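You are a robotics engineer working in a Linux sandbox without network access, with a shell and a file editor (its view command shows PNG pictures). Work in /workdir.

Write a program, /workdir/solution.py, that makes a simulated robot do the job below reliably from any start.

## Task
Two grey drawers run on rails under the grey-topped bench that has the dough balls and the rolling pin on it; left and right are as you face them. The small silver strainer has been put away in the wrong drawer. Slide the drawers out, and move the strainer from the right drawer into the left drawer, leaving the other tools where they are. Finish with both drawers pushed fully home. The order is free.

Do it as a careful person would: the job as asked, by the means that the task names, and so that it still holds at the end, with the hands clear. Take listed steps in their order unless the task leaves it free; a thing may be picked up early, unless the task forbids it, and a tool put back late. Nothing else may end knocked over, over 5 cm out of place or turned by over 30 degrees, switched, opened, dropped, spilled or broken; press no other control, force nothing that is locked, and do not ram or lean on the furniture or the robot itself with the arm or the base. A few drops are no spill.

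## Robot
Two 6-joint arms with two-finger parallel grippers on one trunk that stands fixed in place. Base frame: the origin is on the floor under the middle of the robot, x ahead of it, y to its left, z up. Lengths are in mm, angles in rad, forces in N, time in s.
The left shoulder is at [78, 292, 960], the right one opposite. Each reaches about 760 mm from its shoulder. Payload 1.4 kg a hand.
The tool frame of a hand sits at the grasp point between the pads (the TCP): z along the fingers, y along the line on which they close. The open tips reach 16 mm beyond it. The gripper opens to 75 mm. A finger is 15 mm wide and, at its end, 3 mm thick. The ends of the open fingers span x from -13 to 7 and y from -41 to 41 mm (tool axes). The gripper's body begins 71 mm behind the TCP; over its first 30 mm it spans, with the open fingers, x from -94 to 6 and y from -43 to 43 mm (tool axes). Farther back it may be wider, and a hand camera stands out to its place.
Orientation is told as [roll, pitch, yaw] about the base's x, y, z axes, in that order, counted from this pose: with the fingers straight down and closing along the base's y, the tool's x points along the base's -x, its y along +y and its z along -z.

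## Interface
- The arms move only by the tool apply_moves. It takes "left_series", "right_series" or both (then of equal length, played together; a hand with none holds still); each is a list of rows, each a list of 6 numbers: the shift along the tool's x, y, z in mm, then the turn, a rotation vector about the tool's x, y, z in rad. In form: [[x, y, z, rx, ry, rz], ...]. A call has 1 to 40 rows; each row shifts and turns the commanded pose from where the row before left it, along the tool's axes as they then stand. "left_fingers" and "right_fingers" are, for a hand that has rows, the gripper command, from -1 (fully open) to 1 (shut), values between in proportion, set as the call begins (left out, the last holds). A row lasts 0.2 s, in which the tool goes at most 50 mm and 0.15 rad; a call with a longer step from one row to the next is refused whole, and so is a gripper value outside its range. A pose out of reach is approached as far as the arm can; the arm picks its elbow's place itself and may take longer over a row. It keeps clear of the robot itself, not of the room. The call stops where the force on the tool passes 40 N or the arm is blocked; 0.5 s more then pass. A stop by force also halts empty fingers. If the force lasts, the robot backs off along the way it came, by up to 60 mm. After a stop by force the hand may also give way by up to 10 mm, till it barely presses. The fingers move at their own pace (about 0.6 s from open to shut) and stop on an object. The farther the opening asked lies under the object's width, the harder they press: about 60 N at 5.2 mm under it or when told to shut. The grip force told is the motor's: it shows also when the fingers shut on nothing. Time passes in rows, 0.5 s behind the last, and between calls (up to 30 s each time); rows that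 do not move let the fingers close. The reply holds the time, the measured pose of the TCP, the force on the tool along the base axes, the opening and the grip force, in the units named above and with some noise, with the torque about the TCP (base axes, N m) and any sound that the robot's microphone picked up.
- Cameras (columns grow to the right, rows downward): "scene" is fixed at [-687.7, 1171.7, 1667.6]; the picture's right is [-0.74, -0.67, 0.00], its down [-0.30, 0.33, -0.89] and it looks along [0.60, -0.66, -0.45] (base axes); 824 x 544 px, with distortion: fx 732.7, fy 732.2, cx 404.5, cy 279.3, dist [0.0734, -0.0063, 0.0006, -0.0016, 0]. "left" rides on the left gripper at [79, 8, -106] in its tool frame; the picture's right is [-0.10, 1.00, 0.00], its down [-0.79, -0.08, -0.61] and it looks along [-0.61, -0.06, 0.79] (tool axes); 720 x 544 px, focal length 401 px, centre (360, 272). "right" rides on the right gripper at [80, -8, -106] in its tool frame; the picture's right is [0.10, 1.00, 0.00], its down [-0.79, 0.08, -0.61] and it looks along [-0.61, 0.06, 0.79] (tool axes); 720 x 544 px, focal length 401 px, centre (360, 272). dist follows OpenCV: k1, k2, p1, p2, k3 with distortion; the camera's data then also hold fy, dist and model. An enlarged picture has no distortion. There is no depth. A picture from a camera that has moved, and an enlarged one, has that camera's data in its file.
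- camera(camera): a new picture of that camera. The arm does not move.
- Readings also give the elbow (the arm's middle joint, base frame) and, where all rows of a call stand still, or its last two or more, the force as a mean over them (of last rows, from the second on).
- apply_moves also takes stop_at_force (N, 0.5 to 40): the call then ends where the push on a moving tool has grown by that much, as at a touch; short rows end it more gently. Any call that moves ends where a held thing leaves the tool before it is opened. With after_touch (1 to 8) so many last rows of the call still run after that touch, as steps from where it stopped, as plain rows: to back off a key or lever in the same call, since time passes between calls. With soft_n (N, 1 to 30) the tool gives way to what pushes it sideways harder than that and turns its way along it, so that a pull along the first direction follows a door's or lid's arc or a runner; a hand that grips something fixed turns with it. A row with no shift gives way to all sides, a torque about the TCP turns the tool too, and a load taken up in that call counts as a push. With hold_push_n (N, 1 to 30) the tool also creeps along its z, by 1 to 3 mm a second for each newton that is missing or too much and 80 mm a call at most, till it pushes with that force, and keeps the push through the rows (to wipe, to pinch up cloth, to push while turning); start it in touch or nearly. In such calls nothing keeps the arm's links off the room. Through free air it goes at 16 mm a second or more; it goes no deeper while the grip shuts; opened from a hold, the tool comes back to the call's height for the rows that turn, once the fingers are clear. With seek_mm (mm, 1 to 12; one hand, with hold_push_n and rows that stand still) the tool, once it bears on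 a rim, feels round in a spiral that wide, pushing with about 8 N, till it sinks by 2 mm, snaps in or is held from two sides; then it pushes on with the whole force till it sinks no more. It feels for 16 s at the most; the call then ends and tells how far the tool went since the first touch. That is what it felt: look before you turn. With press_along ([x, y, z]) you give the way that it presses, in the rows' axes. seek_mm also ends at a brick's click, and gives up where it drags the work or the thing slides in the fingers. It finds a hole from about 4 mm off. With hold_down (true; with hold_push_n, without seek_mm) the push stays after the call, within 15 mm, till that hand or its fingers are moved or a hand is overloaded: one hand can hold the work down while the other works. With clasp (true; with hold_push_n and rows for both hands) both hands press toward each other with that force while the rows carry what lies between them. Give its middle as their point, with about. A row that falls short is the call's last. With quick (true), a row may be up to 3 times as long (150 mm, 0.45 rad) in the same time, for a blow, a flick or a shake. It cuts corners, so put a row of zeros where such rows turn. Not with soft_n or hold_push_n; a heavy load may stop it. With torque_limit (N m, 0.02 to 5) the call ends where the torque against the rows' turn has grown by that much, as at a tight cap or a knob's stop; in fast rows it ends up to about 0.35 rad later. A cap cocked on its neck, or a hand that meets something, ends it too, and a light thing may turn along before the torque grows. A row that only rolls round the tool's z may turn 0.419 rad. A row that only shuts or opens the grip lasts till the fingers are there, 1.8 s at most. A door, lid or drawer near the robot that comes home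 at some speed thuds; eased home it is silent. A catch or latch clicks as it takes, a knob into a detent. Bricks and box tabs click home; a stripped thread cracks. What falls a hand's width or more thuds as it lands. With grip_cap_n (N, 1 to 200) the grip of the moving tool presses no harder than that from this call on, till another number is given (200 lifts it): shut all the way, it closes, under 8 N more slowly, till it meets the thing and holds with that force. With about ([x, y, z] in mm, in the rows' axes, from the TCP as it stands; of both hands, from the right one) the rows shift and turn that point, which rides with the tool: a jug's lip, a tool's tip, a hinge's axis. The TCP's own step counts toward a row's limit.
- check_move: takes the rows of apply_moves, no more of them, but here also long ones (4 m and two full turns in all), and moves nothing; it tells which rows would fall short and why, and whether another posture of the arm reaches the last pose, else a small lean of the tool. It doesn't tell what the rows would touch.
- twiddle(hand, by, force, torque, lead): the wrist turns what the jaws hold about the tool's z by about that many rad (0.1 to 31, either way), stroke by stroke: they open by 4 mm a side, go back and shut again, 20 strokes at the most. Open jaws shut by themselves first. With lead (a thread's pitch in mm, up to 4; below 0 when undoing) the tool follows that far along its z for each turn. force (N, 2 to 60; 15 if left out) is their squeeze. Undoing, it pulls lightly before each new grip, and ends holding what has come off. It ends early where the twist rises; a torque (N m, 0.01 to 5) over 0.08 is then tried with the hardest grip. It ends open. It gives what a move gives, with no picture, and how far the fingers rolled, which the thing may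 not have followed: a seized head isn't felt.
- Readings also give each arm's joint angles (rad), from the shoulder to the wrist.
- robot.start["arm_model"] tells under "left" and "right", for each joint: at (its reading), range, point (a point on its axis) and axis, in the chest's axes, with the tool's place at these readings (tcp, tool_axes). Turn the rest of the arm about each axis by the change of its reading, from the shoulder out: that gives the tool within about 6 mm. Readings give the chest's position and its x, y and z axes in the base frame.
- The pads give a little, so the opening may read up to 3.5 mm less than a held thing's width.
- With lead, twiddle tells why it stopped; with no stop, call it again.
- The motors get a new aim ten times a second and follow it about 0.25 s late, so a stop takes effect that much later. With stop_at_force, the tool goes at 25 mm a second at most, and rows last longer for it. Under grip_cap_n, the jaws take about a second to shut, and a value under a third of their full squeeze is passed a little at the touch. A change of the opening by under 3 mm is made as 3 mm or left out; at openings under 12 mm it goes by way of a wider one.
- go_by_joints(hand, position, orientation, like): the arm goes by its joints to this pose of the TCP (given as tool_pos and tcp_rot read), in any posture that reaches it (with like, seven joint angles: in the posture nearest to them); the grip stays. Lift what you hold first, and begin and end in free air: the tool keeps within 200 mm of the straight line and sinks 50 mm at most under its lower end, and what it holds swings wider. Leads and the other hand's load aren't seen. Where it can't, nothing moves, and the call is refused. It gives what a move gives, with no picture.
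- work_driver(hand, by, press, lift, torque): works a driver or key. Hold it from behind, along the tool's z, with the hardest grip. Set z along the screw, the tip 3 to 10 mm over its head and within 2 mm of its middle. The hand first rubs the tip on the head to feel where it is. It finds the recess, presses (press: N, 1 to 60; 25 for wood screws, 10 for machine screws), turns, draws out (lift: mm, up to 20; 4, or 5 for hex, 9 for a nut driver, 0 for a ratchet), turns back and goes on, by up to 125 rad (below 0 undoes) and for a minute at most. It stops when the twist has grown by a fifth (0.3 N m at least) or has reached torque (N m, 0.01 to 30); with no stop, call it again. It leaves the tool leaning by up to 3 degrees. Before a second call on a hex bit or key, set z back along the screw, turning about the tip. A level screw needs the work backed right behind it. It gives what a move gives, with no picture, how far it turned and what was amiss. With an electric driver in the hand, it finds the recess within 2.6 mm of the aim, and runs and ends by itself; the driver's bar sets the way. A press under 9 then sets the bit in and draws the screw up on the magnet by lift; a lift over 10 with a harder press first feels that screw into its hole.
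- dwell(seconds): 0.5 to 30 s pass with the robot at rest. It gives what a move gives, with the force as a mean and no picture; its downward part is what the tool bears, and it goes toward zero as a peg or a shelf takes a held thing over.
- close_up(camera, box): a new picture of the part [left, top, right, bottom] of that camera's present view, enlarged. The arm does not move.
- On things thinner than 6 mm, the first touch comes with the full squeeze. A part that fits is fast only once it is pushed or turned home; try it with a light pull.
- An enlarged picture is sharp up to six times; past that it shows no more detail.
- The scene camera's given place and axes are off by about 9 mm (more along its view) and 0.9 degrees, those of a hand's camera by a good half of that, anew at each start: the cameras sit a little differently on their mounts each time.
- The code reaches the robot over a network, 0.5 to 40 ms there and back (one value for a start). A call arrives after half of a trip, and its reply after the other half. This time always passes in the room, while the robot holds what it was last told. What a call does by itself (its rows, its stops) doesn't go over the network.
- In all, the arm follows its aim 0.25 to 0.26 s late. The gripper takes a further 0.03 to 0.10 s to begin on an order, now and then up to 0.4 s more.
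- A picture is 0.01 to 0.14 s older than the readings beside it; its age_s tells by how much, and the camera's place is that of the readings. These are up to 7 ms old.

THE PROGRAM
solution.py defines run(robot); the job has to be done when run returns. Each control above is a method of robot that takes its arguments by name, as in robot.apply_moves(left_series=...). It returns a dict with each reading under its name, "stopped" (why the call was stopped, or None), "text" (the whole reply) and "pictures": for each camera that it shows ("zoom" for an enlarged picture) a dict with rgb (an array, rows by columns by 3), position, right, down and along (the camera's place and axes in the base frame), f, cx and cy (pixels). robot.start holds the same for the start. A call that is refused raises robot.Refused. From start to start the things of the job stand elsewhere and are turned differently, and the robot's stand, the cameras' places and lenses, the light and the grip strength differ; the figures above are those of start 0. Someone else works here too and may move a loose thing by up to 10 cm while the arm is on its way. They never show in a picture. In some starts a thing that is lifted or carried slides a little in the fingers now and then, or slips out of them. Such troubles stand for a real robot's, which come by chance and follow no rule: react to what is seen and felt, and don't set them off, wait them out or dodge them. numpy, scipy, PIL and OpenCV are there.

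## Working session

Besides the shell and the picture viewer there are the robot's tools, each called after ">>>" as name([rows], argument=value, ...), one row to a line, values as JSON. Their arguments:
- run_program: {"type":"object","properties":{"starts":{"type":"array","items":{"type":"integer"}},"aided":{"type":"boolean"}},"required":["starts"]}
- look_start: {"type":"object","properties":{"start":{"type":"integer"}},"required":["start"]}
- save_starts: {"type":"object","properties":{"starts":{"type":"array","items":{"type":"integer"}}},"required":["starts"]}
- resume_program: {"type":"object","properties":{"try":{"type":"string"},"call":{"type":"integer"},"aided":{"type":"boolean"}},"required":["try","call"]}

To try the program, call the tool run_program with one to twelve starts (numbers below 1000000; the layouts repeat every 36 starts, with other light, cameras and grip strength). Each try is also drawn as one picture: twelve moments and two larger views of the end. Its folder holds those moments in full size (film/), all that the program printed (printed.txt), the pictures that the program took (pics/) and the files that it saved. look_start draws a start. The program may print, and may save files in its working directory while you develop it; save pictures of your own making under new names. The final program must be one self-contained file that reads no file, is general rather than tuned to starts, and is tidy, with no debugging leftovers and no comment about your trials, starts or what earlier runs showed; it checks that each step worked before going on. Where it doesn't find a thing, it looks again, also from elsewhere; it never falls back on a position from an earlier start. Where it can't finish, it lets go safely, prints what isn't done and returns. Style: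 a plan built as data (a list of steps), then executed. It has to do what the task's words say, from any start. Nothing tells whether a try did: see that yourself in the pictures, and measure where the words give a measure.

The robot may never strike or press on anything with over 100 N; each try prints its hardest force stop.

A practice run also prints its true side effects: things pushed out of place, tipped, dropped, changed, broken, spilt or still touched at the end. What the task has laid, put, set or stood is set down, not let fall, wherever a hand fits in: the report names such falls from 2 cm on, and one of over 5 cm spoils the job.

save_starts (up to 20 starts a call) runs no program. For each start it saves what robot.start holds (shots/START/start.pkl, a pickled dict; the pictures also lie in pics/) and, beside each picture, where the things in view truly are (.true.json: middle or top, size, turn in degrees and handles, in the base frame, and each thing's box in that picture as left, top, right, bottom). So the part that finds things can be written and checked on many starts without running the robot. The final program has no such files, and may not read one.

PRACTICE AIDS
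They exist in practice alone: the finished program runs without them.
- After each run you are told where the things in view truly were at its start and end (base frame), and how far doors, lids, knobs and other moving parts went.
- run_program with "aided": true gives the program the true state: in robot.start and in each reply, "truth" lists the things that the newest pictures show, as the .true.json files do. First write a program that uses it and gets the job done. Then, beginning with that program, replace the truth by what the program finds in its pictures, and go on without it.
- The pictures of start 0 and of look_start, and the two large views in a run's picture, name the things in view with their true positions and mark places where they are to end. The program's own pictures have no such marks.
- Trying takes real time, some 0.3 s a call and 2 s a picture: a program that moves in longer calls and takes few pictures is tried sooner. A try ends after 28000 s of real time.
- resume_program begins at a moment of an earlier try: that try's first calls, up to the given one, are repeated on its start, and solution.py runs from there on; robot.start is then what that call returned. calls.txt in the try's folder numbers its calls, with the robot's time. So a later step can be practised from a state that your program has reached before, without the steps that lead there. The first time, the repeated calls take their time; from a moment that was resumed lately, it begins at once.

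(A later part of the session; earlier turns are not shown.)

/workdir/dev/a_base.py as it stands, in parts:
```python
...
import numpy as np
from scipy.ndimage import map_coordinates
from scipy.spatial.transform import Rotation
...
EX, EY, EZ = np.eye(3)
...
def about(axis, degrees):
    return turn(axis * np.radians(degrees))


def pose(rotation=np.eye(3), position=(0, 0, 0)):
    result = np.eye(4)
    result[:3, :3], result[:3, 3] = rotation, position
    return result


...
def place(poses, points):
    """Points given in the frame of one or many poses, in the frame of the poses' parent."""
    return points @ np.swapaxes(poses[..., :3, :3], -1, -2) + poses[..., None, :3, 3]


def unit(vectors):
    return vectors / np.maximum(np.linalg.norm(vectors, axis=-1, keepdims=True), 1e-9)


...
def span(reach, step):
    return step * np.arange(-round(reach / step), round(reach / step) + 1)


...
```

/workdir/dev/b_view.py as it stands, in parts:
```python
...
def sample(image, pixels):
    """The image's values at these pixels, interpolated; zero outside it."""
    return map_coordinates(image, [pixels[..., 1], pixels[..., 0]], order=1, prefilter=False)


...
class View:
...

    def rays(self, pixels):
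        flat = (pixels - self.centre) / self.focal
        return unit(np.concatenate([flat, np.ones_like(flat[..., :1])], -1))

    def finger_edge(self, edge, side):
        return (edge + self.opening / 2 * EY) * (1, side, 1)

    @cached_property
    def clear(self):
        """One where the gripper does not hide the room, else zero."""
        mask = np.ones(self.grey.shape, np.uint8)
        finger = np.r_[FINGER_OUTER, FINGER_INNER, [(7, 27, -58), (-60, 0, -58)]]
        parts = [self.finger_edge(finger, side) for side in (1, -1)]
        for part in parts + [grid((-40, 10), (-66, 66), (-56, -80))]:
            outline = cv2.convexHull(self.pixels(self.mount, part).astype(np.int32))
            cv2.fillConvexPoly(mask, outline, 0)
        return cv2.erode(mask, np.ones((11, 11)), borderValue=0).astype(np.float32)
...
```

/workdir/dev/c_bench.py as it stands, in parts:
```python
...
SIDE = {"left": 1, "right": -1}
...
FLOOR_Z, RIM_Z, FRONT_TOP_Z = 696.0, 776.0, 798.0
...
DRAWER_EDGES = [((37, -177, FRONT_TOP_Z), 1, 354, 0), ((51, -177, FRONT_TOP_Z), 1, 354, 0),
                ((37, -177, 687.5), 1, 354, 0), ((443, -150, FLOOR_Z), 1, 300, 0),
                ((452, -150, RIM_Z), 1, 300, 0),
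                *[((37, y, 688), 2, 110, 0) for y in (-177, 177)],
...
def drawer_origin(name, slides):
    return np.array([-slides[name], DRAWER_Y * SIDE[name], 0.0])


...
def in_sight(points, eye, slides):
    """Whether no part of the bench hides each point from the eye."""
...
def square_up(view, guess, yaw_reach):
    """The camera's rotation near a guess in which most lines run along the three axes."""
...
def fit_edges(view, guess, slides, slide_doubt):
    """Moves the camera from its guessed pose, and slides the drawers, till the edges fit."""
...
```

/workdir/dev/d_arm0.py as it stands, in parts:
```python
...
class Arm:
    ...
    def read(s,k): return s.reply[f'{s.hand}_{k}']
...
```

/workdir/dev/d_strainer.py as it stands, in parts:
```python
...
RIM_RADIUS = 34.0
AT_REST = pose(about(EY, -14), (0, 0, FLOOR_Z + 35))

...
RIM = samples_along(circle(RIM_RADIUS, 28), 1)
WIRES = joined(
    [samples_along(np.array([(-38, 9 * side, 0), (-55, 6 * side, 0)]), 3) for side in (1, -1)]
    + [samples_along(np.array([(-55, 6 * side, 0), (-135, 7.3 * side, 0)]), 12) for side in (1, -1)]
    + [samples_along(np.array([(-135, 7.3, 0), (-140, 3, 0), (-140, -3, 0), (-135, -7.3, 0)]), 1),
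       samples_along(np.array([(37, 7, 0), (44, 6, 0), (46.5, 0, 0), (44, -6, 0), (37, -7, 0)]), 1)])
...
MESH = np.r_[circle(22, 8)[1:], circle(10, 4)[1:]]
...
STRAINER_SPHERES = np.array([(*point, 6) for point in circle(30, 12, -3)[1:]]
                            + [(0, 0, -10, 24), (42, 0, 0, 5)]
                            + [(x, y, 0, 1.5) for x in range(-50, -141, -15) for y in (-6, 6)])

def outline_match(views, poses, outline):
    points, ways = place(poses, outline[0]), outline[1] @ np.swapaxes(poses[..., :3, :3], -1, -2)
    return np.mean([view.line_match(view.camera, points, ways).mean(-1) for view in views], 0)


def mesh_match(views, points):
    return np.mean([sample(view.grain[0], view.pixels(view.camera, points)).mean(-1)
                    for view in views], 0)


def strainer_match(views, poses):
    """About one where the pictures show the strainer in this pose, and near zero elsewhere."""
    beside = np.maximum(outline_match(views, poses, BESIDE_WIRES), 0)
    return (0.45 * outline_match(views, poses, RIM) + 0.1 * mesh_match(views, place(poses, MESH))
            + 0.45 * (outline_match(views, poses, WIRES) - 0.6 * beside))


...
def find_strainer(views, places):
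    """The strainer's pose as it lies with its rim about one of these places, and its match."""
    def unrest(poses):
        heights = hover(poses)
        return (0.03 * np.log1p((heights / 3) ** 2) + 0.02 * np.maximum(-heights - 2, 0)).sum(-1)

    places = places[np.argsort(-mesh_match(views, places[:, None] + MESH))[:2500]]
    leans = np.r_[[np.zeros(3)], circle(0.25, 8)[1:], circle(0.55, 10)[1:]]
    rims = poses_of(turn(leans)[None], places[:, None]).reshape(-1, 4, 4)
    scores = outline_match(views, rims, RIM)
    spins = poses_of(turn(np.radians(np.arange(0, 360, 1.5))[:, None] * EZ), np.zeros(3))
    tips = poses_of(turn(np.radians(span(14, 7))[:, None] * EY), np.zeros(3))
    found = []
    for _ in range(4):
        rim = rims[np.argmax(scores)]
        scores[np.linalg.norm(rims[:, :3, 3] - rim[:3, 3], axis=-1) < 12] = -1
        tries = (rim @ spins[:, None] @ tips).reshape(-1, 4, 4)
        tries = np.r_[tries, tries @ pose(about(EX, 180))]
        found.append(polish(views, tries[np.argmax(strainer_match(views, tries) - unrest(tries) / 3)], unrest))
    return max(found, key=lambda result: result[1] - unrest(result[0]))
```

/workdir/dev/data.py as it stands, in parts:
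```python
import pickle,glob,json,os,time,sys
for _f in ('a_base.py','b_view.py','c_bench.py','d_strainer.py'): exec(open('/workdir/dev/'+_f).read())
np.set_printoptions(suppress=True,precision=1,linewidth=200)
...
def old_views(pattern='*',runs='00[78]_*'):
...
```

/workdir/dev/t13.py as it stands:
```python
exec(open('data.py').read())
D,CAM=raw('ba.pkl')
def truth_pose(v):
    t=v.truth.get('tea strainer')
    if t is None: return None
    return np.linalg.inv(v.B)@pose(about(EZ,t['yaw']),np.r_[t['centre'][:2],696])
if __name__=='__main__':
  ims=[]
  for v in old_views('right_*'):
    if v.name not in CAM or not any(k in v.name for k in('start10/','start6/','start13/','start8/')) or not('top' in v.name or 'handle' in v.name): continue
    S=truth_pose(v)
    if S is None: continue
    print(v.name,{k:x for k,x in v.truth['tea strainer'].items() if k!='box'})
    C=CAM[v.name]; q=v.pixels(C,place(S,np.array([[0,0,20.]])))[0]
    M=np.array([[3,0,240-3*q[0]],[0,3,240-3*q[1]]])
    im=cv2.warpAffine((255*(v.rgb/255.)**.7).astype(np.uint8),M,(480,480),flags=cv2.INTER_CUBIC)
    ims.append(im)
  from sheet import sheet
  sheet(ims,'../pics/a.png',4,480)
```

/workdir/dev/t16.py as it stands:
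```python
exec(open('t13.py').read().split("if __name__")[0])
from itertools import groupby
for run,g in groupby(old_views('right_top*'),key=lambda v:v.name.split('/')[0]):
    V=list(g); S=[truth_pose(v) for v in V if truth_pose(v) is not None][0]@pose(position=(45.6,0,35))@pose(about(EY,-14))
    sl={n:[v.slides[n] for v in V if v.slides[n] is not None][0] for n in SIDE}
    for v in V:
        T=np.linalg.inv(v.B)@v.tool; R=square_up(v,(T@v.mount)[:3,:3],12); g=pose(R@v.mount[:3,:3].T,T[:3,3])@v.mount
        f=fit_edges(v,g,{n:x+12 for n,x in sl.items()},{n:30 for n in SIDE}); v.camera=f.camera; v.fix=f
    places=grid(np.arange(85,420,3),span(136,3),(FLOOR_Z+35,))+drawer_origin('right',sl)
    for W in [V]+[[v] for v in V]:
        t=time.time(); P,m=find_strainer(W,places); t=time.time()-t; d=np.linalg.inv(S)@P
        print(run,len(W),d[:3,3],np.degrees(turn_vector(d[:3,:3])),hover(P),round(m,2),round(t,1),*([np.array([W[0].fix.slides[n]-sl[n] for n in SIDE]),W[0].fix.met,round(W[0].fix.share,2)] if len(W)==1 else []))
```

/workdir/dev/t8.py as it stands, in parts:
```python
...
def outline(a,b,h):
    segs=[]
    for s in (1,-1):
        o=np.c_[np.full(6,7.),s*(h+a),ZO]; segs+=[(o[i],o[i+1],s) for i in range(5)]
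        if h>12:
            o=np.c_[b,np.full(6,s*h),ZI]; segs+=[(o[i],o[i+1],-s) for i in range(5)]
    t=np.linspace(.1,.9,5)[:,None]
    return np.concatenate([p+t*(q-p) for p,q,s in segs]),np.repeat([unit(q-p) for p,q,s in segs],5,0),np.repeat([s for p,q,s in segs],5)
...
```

```bash
cd /workdir/dev; python3 - <<'E'
s=open('b_view.py').read()
a=s.index('    @cached_property\n    def grain'); b=s.index('    @cached_property\n    def lines')
s=s[:a]+'''    def detail(self, blur):
        """The strength of fine detail, and its direction as a vector at twice its angle."""
        gx, gy = self.slope
        xx, xy, yy = [cv2.GaussianBlur(part, (0, 0), blur) for part in (gx * gx, gx * gy, gy * gy)]
        return xx + yy, yy - xx, -2 * xy

    @cached_property
    def noise(self):
        return max(np.quantile(self.detail(1.0)[0][self.clear > 0], 0.3), 2e-5)

    @cached_property
    def grain(self):
        strength, *direction = self.detail(1.0)
        return [part / (strength + 5 * self.noise) * self.clear for part in direction]

    @cached_property
    def speckle(self):
        """Toward one where the picture has fine detail that runs in all directions."""
        strength, *direction = self.detail(3.0)
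        mixed = strength - np.hypot(*direction)
        return mixed / (0.25 * strength + 0.75 * mixed + 5 * self.noise) * self.clear

    def line_match(self, points, ways):
        """From -1 to 1, how clearly a line runs through each point in the given direction."""
        pixels = self.pixels(self.camera, points)
        dx, dy = np.moveaxis(unit(self.pixels(self.camera, points + ways) - pixels), -1, 0)
        cosine, sine = self.grain
        return sample(cosine, pixels) * (dx * dx - dy * dy) + sample(sine, pixels) * 2 * dx * dy

'''+s[b:]
open('b_view.py','w').write(s)
s=open('c_bench.py').read()
s=s.replace('''((37, -177, 687.5), 1, 354, 0), ((443, -150, FLOOR_Z), 1, 300, 0),
                ((452, -150, RIM_Z), 1, 300, 0),''','((37, -177, 687.5), 1, 354, 0),')
open('c_bench.py','w').write(s)
s=open('d_strainer.py').read()
a=s.index('def outline_match'); b=s.index('def strainer_match')
s=s[:a]+'''def outline_match(views, poses, outline):
    """How well a flat outline shows in these poses. Seen edge-on, it counts for nothing."""
    points, ways = place(poses, outline[0]), outline[1] @ np.swapaxes(poses[..., :3, :3], -1, -2)
    total = 0
    for view in views:
        facing = np.abs((unit(poses[..., :3, 3] - view.camera[:3, 3]) * poses[..., :3, 2]).sum(-1))
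        total = total + view.line_match(points, ways).mean(-1) * np.clip(facing / 0.2 - 1, 0, 1)
    return total / len(views)


def mesh_match(views, points):
    return np.mean([sample(view.speckle, view.pixels(view.camera, points)).mean(-1)
                    for view in views], 0)


'''+s[b:]
s=s.replace('''(0.45 * outline_match(views, poses, RIM) + 0.1 * mesh_match(views, place(poses, MESH))
            + 0.45 *''','''(0.4 * outline_match(views, poses, RIM) + 0.25 * mesh_match(views, place(poses, MESH))
            + 0.35 *''')
s=s.replace('''        return (0.03 * np.log1p((heights / 3) ** 2) + 0.02 * np.maximum(-heights - 2, 0)).sum(-1)''','''        off_floor = 0.02 * np.log1p((heights / 3) ** 2) + 0.02 * np.maximum(-heights - 2, 0)
        return off_floor.sum(-1) + 0.02 * np.log1p((poses[..., 2, 1] / 0.05) ** 2)''')
s=s.replace('''    scores = outline_match(views, rims, RIM)''','''    scores = outline_match(views, rims, RIM) + 0.6 * mesh_match(views, place(rims, MESH))''')
s=s.replace('''    return max(found, key=lambda result: result[1] - unrest(result[0]))''','''    DBG[:]=[(f[0][:3,3],f[1],unrest(f[0])) for f in found]
    return max(found, key=lambda result: result[1] - unrest(result[0]))''')
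open('d_strainer.py','w').write('DBG=[]\n'+s)
s=open('t16.py').read()
s=s.replace("*([np.array([W[0].fix.slides[n]-sl[n] for n in SIDE]),W[0].fix.met,round(W[0].fix.share,2)] if len(W)==1 else []))","'wrong',round(max([0]+[float(x[1]) for x in DBG if np.linalg.norm(x[0]-S[:3,3])>25]),2),np.array([outline_match(W,P,RIM),outline_match(W,P,WIRES),mesh_match(W,place(P,MESH))])*10)")
open('t16.py','w').write(s)
E
OMP_NUM_THREADS=1 python3 t16.py
```

```text
007_start2 1 [ 1.3 -2.1 -1.3] [-0.8  0.5 -1.5] [ 0.3 -0.2] 0.66 0.6 wrong 0.39 [7.8 5.2 7.3]
007_start2 1 [ 1.3 -2.1 -1.3] [-0.8  0.5 -1.5] [ 0.3 -0.2] 0.66 0.5 wrong 0.39 [7.8 5.2 7.3]
008_start0 3 [ 0.9 -0.6  0.1] [-0.7 -0.1 -1.4] [ 1.6 -0.5] 0.73 1.3 wrong 0 [8.  7.4 7.2]
008_start0 1 [ 1.7 -0.6  0.2] [-1.5  0.1 -2. ] [1.9 0.3] 0.68 0.5 wrong 0 [7.6 7.3 6.9]
008_start0 1 [ 0.9 -1.6 -1.3] [-0.8  0.5 -1.9] [ 0.3 -0.2] 0.8 0.5 wrong 0 [8.7 8.  7.3]
008_start0 1 [1.1 0.2 0. ] [ 0.2 -0.2 -0.8] [ 1.6 -0.5] 0.73 0.5 wrong 0 [8.3 7.5 7.5]
008_start10 3 [-2.8 -0.7 -1.3] [-0.6  1.1 -0.6] [-0.7  0.3] 0.68 1.4 wrong 0 [7.7 7.3 6. ]
008_start10 1 [-1.4 -0.9 -0.7] [-0.4  0.5 -0.8] [ 0.3 -0.1] 0.7 0.5 wrong 0 [7.9 8.  5.2]
008_start10 1 [-3.3 -0.5 -1.6] [0.4 1.5 0.1] [-1.1  0.9] 0.68 0.5 wrong 0.36 [7.4 6.4 6.7]
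008_start10 1 [ 3.  -0.3 -1.3] [ 0.3  0.2 -0. ] [ 0.7 -0.4] 0.7 0.6 wrong 0.47 [7.6 8.5 5.9]
008_start12 3 [-0.3 -0.1 -0.1] [-1.   0.4 -0.8] [1.2 0.3] 0.66 1.4 wrong 0.37 [7.1 6.9 6.4]
008_start12 1 [-0.2  0.  -1. ] [-0.3  0.5 -0.8] [ 0.2 -0.2] 0.66 0.6 wrong 0.39 [7.2 7.5 5.9]
008_start12 1 [-1.1 -1.2 -1.4] [-1.2  0.9 -1.2] [-0.4 -0.1] 0.64 0.5 wrong 0.45 [6.5 6.4 7.2]
008_start12 1 [ 0.7  0.3 -0.9] [ 0.3  0.4 -0.2] [ 0.6 -0. ] 0.7 0.5 wrong 0.45 [7.9 6.8 6.7]
008_start13 3 [-1.9 -1.  -0.6] [-0.6  0.5 -0.2] [ 0.2 -0.4] 0.72 1.5 wrong 0 [7.9 8.1 6. ]
008_start13 1 [-1.6 -1.  -0.8] [-0.6  0.8 -0.8] [0.1 0.2] 0.74 0.5 wrong 0 [8.4 8.6 5.2]
008_start13 1 [-2.6 -1.  -0.9] [0.7 0.9 0. ] [-0.2  0.2] 0.7 0.5 wrong 0.31 [7.2 7.2 6.7]
008_start13 1 [ 0.6 -0.4 -1.2] [0.7 0.5 0.4] [ 0.3 -0.2] 0.78 0.6 wrong 0.42 [8.4 9.1 6.4]
008_start15 3 [-0.8 -0.6 -0.9] [-0.5  0.6  0.1] [ 0.2 -0.2] 0.7 1.5 wrong 0 [7.6 7.8 7. ]
008_start15 1 [-0.8  0.  -0.4] [-0.2  0.3 -0. ] [ 0.7 -0.3] 0.74 0.7 wrong 0 [8.  9.  6.5]
008_start15 1 [-0.4 -1.  -1. ] [0.7 0.7 0.3] [0.2 0.1] 0.67 0.6 wrong 0.38 [7.6 5.5 7.6]
008_start15 1 [-1.2 -1.7 -0.9] [-5.3  1.  -0.4] [0.1 0.2] 0.77 0.5 wrong 0.46 [8.3 9.  6.9]
008_start16 3 [ 1.4 -1.4 -1.5] [0.  0.6 0.2] [0.2 0. ] 0.43 1.5 wrong 0 [6.2 1.6 5. ]
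008_start16 1 [ 3.5 -0.1 -2.1] [-0.3  0.7 -2.1] [0. 0.] 0.59 0.5 wrong 0 [9.2 2.  6.1]
008_start16 1 [ 23.  -21.6  -3.3] [ 2.7 -1.1 16. ] [ 3.7 -0.4] 0.46 0.5 wrong 0.46 [7.  0.2 7.1]
008_start16 1 [-0.5 -2.  -1.3] [-0.   0.7 -0.5] [-0.1 -0. ] 0.59 0.6 wrong 0 [8.2 2.8 6.4]
008_start20 3 [ 0.8  0.4 -0.4] [-0.2  0.1  0.1] [ 1.1 -0.2] 0.65 1.5 wrong 0 [6.9 6.5 7.1]
008_start20 1 [ 1.2  4.1 -0.9] [-13.3   1.    2. ] [0.9 0.5] 0.63 0.6 wrong 0 [6.9 6.3 6.8]
008_start20 1 [ 0.9 -0.1 -0.5] [-0.8  0.2 -0.1] [ 1.  -0.4] 0.69 0.5 wrong 0 [7.2 7.  7.4]
008_start20 1 [ 0.5  2.6 -0.4] [0.6 0.1 1.3] [ 1.1 -0.4] 0.69 0.5 wrong 0 [7.5 7.2 6.9]
008_start3 3 [ 3.3  0.5 -1.4] [0.4 0.1 0.8] [ 0.7 -0.7] 0.75 1.6 wrong 0 [7.9 6.9 7.8]
008_start3 1 [ 2.8  0.9 -1.8] [0.8 0.7 1. ] [0.2 0. ] 0.77 0.6 wrong 0 [8.2 7.1 7.8]
008_start3 1 [-2.2 -0.6 -0.5] [-0.3  0.5  0.8] [ 0.2 -0.2] 0.73 0.6 wrong 0 [7.7 6.7 7.6]
008_start3 1 [0.8 2.3 0.2] [ 0.9 -0.8  2.3] [ 1.8 -2. ] 0.76 0.6 wrong 0.39 [8.2 6.7 7.7]
008_start4 3 [ 0.8 -0.6 -1.2] [-0.4  0.5 -1.5] [ 0.2 -0.2] 0.54 1.5 wrong 0 [7.5 2.7 6.3]
008_start4 1 [ 0.2 -0.7 -1. ] [-0.8  0.6 -2. ] [0.3 0. ] 0.51 0.5 wrong 0 [6.8 2.6 6.1]
008_start4 1 [ 1.2  0.6 -0.4] [-1.4  0.1 -2.4] [ 1.2 -0.2] 0.51 0.5 wrong 0.39 [7.2 1.7 6.4]
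008_start4 1 [ 2.2 -2.2 -1.6] [-0.2  0.6 -2.4] [ 0.2 -0. ] 0.63 0.5 wrong 0.39 [9.4 4.1 6.1]
008_start5 3 [ 1.7 -0.  -1.5] [ 0.   0.5 -0.9] [ 0.3 -0.2] 0.64 1.4 wrong 0 [7.4 6.4 6.9]
008_start5 1 [-0.7  1.2 -1. ] [0.6 0.7 1.5] [0.1 0.1] 0.66 0.6 wrong 0 [7.7 6.2 6.6]
008_start5 1 [ 3.6  0.1 -2.4] [-0.2  0.8 -0.6] [-0.2  0.1] 0.63 0.5 wrong 0 [6.2 6.2 7.7]
008_start5 1 [ 1.6  0.  -1.2] [ 0.5  0.5 -0.5] [ 0.5 -0. ] 0.72 0.5 wrong 0 [8.9 6.7 7.2]
008_start6 3 [ 0.3  0.6 -0.7] [0.1 0.3 0.5] [ 0.7 -0.2] 0.64 1.5 wrong 0 [7.3 6.1 6.5]
008_start6 1 [ 3.2  2.2 -2.7] [-0.6  1.  -0.2] [-0.6  0. ] 0.66 0.5 wrong 0 [8.  6.2 6.4]
008_start6 1 [ 2.2  1.7 -1.5] [-3.3  0.8 -0.4] [0.4 0.3] 0.61 0.5 wrong 0 [7.3 4.4 7.5]
008_start6 1 [-0.1  0.  -1.5] [0.4 0.8 0.6] [-0.3  0. ] 0.7 0.5 wrong 0.44 [7.8 7.9 6. ]
008_start8 3 [ 0.6  2.1 -1.3] [0.3 0.6 0.8] [ 0.1 -0. ] 0.73 1.4 wrong 0 [7.8 7.8 7.5]
008_start8 1 [-0.1  2.2 -0.7] [0.7 0.4 1. ] [ 0.6 -0. ] 0.74 0.6 wrong 0 [7.8 7.9 7.4]
008_start8 1 [ 1.4  2.3 -1.6] [0.  0.7 0.2] [0.  0.1] 0.69 0.5 wrong 0 [7.7 6.5 7.5]
008_start8 1 [ 0.2  1.3 -0.9] [0.4 0.5 0.5] [ 0.4 -0.1] 0.78 0.5 wrong 0 [8.  9.1 7.9]
```

```bash
cd /workdir/dev; python3 - <<'E'
s=open('d_strainer.py').read()
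s=s.replace('DBG=[]\n','').replace("    DBG[:]=[(f[0][:3,3],f[1],unrest(f[0])) for f in found]\n",'').replace('pose(about(EY, -14), (0, 0, FLOOR_Z + 35))','pose(about(EY, -13.6), (0, 0, FLOOR_Z + 34.2))')
s+='''

class Clutter:
    """Tells how far points are from the things that lie in a drawer, carved out of pictures."""
    CELL = 4.0

    def __init__(self, views, name, slides, strainer=None):
        axes = [np.arange(INSIDE_FRONT + 4, INSIDE_BACK - 4, self.CELL), span(160, self.CELL),
                FLOOR_Z + np.arange(0, 100, self.CELL)]
        cells = np.stack(np.meshgrid(*axes, indexing="ij"), -1) + drawer_origin(name, slides)
        self.corner = cells[0, 0, 0]
        layers = cells[:, :, 2:17]
        seen, bare = np.zeros((2, *layers.shape[:3]), int)
        for view in views:
            pixels = view.pixels(view.camera, layers)
            shown = (sample(view.clear, pixels) > 0.5) & in_sight(layers, view.camera[:3, 3], slides)
            seen += shown
            bare += shown & (sample(view.busy, pixels) < 0.5)
        filled = (bare == 0) & (seen >= 2)
        if strainer is not None:
            for centre, radius in zip(place(strainer, STRAINER_SPHERES[:, :3]), STRAINER_SPHERES[:, 3]):
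                filled &= np.linalg.norm((layers - centre) * (1, 1, 0.4), axis=-1) > radius + 11
        self.seen = layers[:, :, 0][seen[:, :, 0] >= 2]
        free = np.ones(cells.shape[:3], bool)
        free[:, :, 2:17], free[0, 0, 0] = ~filled, False
        self.distance = distance_transform_edt(free, self.CELL)

    def gap(self, points):
        index = np.moveaxis((points - self.corner) / self.CELL, -1, 0)
        return map_coordinates(self.distance, index, order=1, cval=99.0, prefilter=False)
'''
open('d_strainer.py','w').write(s)
s=open('b_view.py').read()
s=s.replace('''    def line_match(''','''    @cached_property
    def busy(self):
        """One on and near the edges of things, zero on plain surfaces."""
        edges = self.detail(1.0)[0] > max(7 * self.noise, 0.025 ** 2)
        return cv2.morphologyEx(edges.astype(np.float32), cv2.MORPH_CLOSE, np.ones((9, 9)))

    def line_match(''')
open('b_view.py','w').write(s)
s=open('a_base.py').read()
s=s.replace('import map_coordinates','import distance_transform_edt, map_coordinates')
open('a_base.py','w').write(s)
E
cat > t17.py <<'E'
exec(open('t13.py').read().split("if __name__")[0])
from itertools import groupby
ims=[]
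for name in ('left','right'):
  for run,g in list(groupby(old_views(name+'_top*','008*'),key=lambda v:v.name.split('/')[0]))[:12:2]:
    V=list(g); sl={n:[v.slides[n] for v in V if v.slides[n] is not None][0] for n in SIDE}
    for v in V: v.camera=CAM[v.name]
    S=truth_pose(V[0])@pose(position=(45.6,0,-696))@AT_REST if name=='right' else None
    t=time.time(); c=Clutter(V,name,sl,S); print(run,time.time()-t)
    h=((c.distance==0)*np.arange(25)*4).max(2)
    im=cv2.resize(cv2.applyColorMap((h*4).clip(0,255).astype(np.uint8),cv2.COLORMAP_TURBO)[::-1,::-1],(320,390),interpolation=0)
    ims.append(np.vstack([im,cv2.resize((V[0].rgb*(1-.6*V[0].busy[...,None]*[1,1,0])).astype(np.uint8)[::-1,::-1,::-1],(320,242))]))
cv2.imwrite('../pics/a.png',np.vstack([np.hstack(ims[:6]),np.hstack(ims[6:])]))
E
python3 t17.py
```

```text
Traceback (most recent call last):
  File "/workdir/dev/t17.py", line 6, in <module>
    V=list(g); sl={n:[v.slides[n] for v in V if v.slides[n] is not None][0] for n in SIDE}
                     ~~~~~~~~~~~~~~~~~~~~~~~~~~~~~~~~~~~~~~~~~~~~~~~~~~~^^^
IndexError: list index out of range
```

View /workdir/pics/a.png

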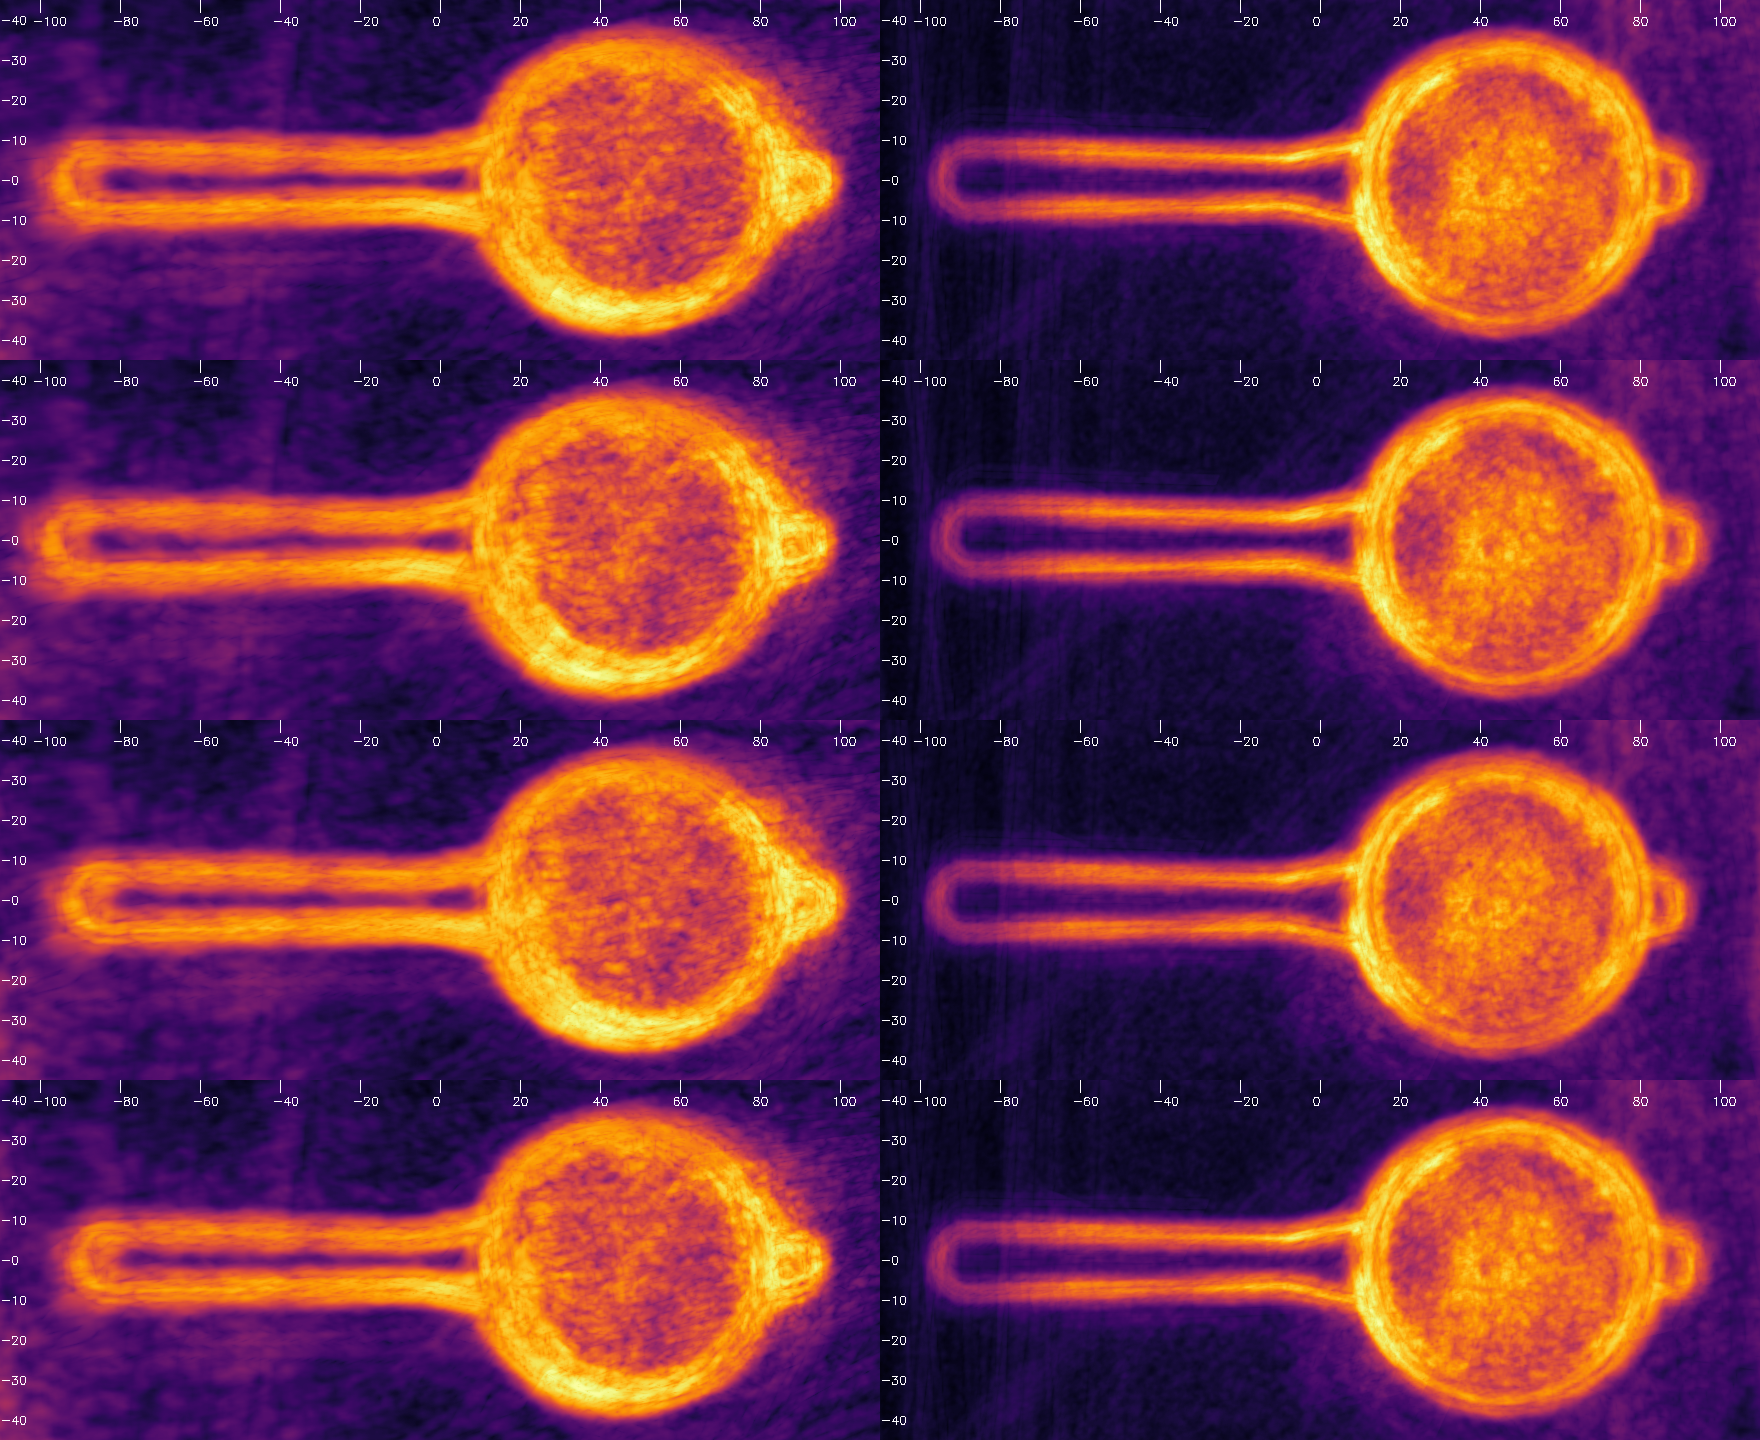

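```bash
cd /workdir/dev; python3 - <<'E'
s=open('t17.py').read()
s=s.replace("sl={n:[v.slides[n] for v in V if v.slides[n] is not None][0] for n in SIDE}","sl={n:([v.slides[n] for v in V if v.slides[n] is not None]+[300])[0] for n in SIDE}")
s=s.replace("    for v in V: v.camera=CAM[v.name]","""    for v in V:
        T=np.linalg.inv(v.B)@v.tool; R=square_up(v,(T@v.mount)[:3,:3],12); g=pose(R@v.mount[:3,:3].T,T[:3,3])@v.mount
        v.camera=fit_edges(v,g,sl,SHUT).camera""")
open('t17.py','w').write(s)
E
python3 t17.py
```

```text
008_start0 0.009160518646240234Traceback (most recent call last):
  File "/workdir/dev/t17.py", line 14, in <module>
    ims.append(np.vstack([im,cv2.resize((V[0].rgb*(1-.6*V[0].busy[...,None]*[1,1,0])).astype(np.uint8)[::-1,::-1,::-1],(320,242))]))
                                         ~^^^
IndexError: list index out of range
```

```bash
cd /workdir/dev; sed -i "s/in list(groupby(old_views(name+'_top\*','008\*'),key=lambda v:v.name.split('\/')\[0\]))\[:12:2\]/in [(k,list(x)) for k,x in groupby(old_views(name+'_top*','008*'),key=lambda v:v.name.split('\/')[0])][:12:2]/" t17.py; python3 t17.py
```

```text
008_start0 0.46480846405029297
008_start12 0.43842506408691406
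008_start15 0.4914383888244629
008_start20 0.47627902030944824
008_start4 0.5236434936523438
008_start6 0.4608187675476074
008_start0 0.5677993297576904
008_start12 0.5390429496765137
008_start15 0.5582518577575684
008_start20 0.5911452770233154
008_start4 0.5520358085632324
008_start6 0.5745506286621094
```

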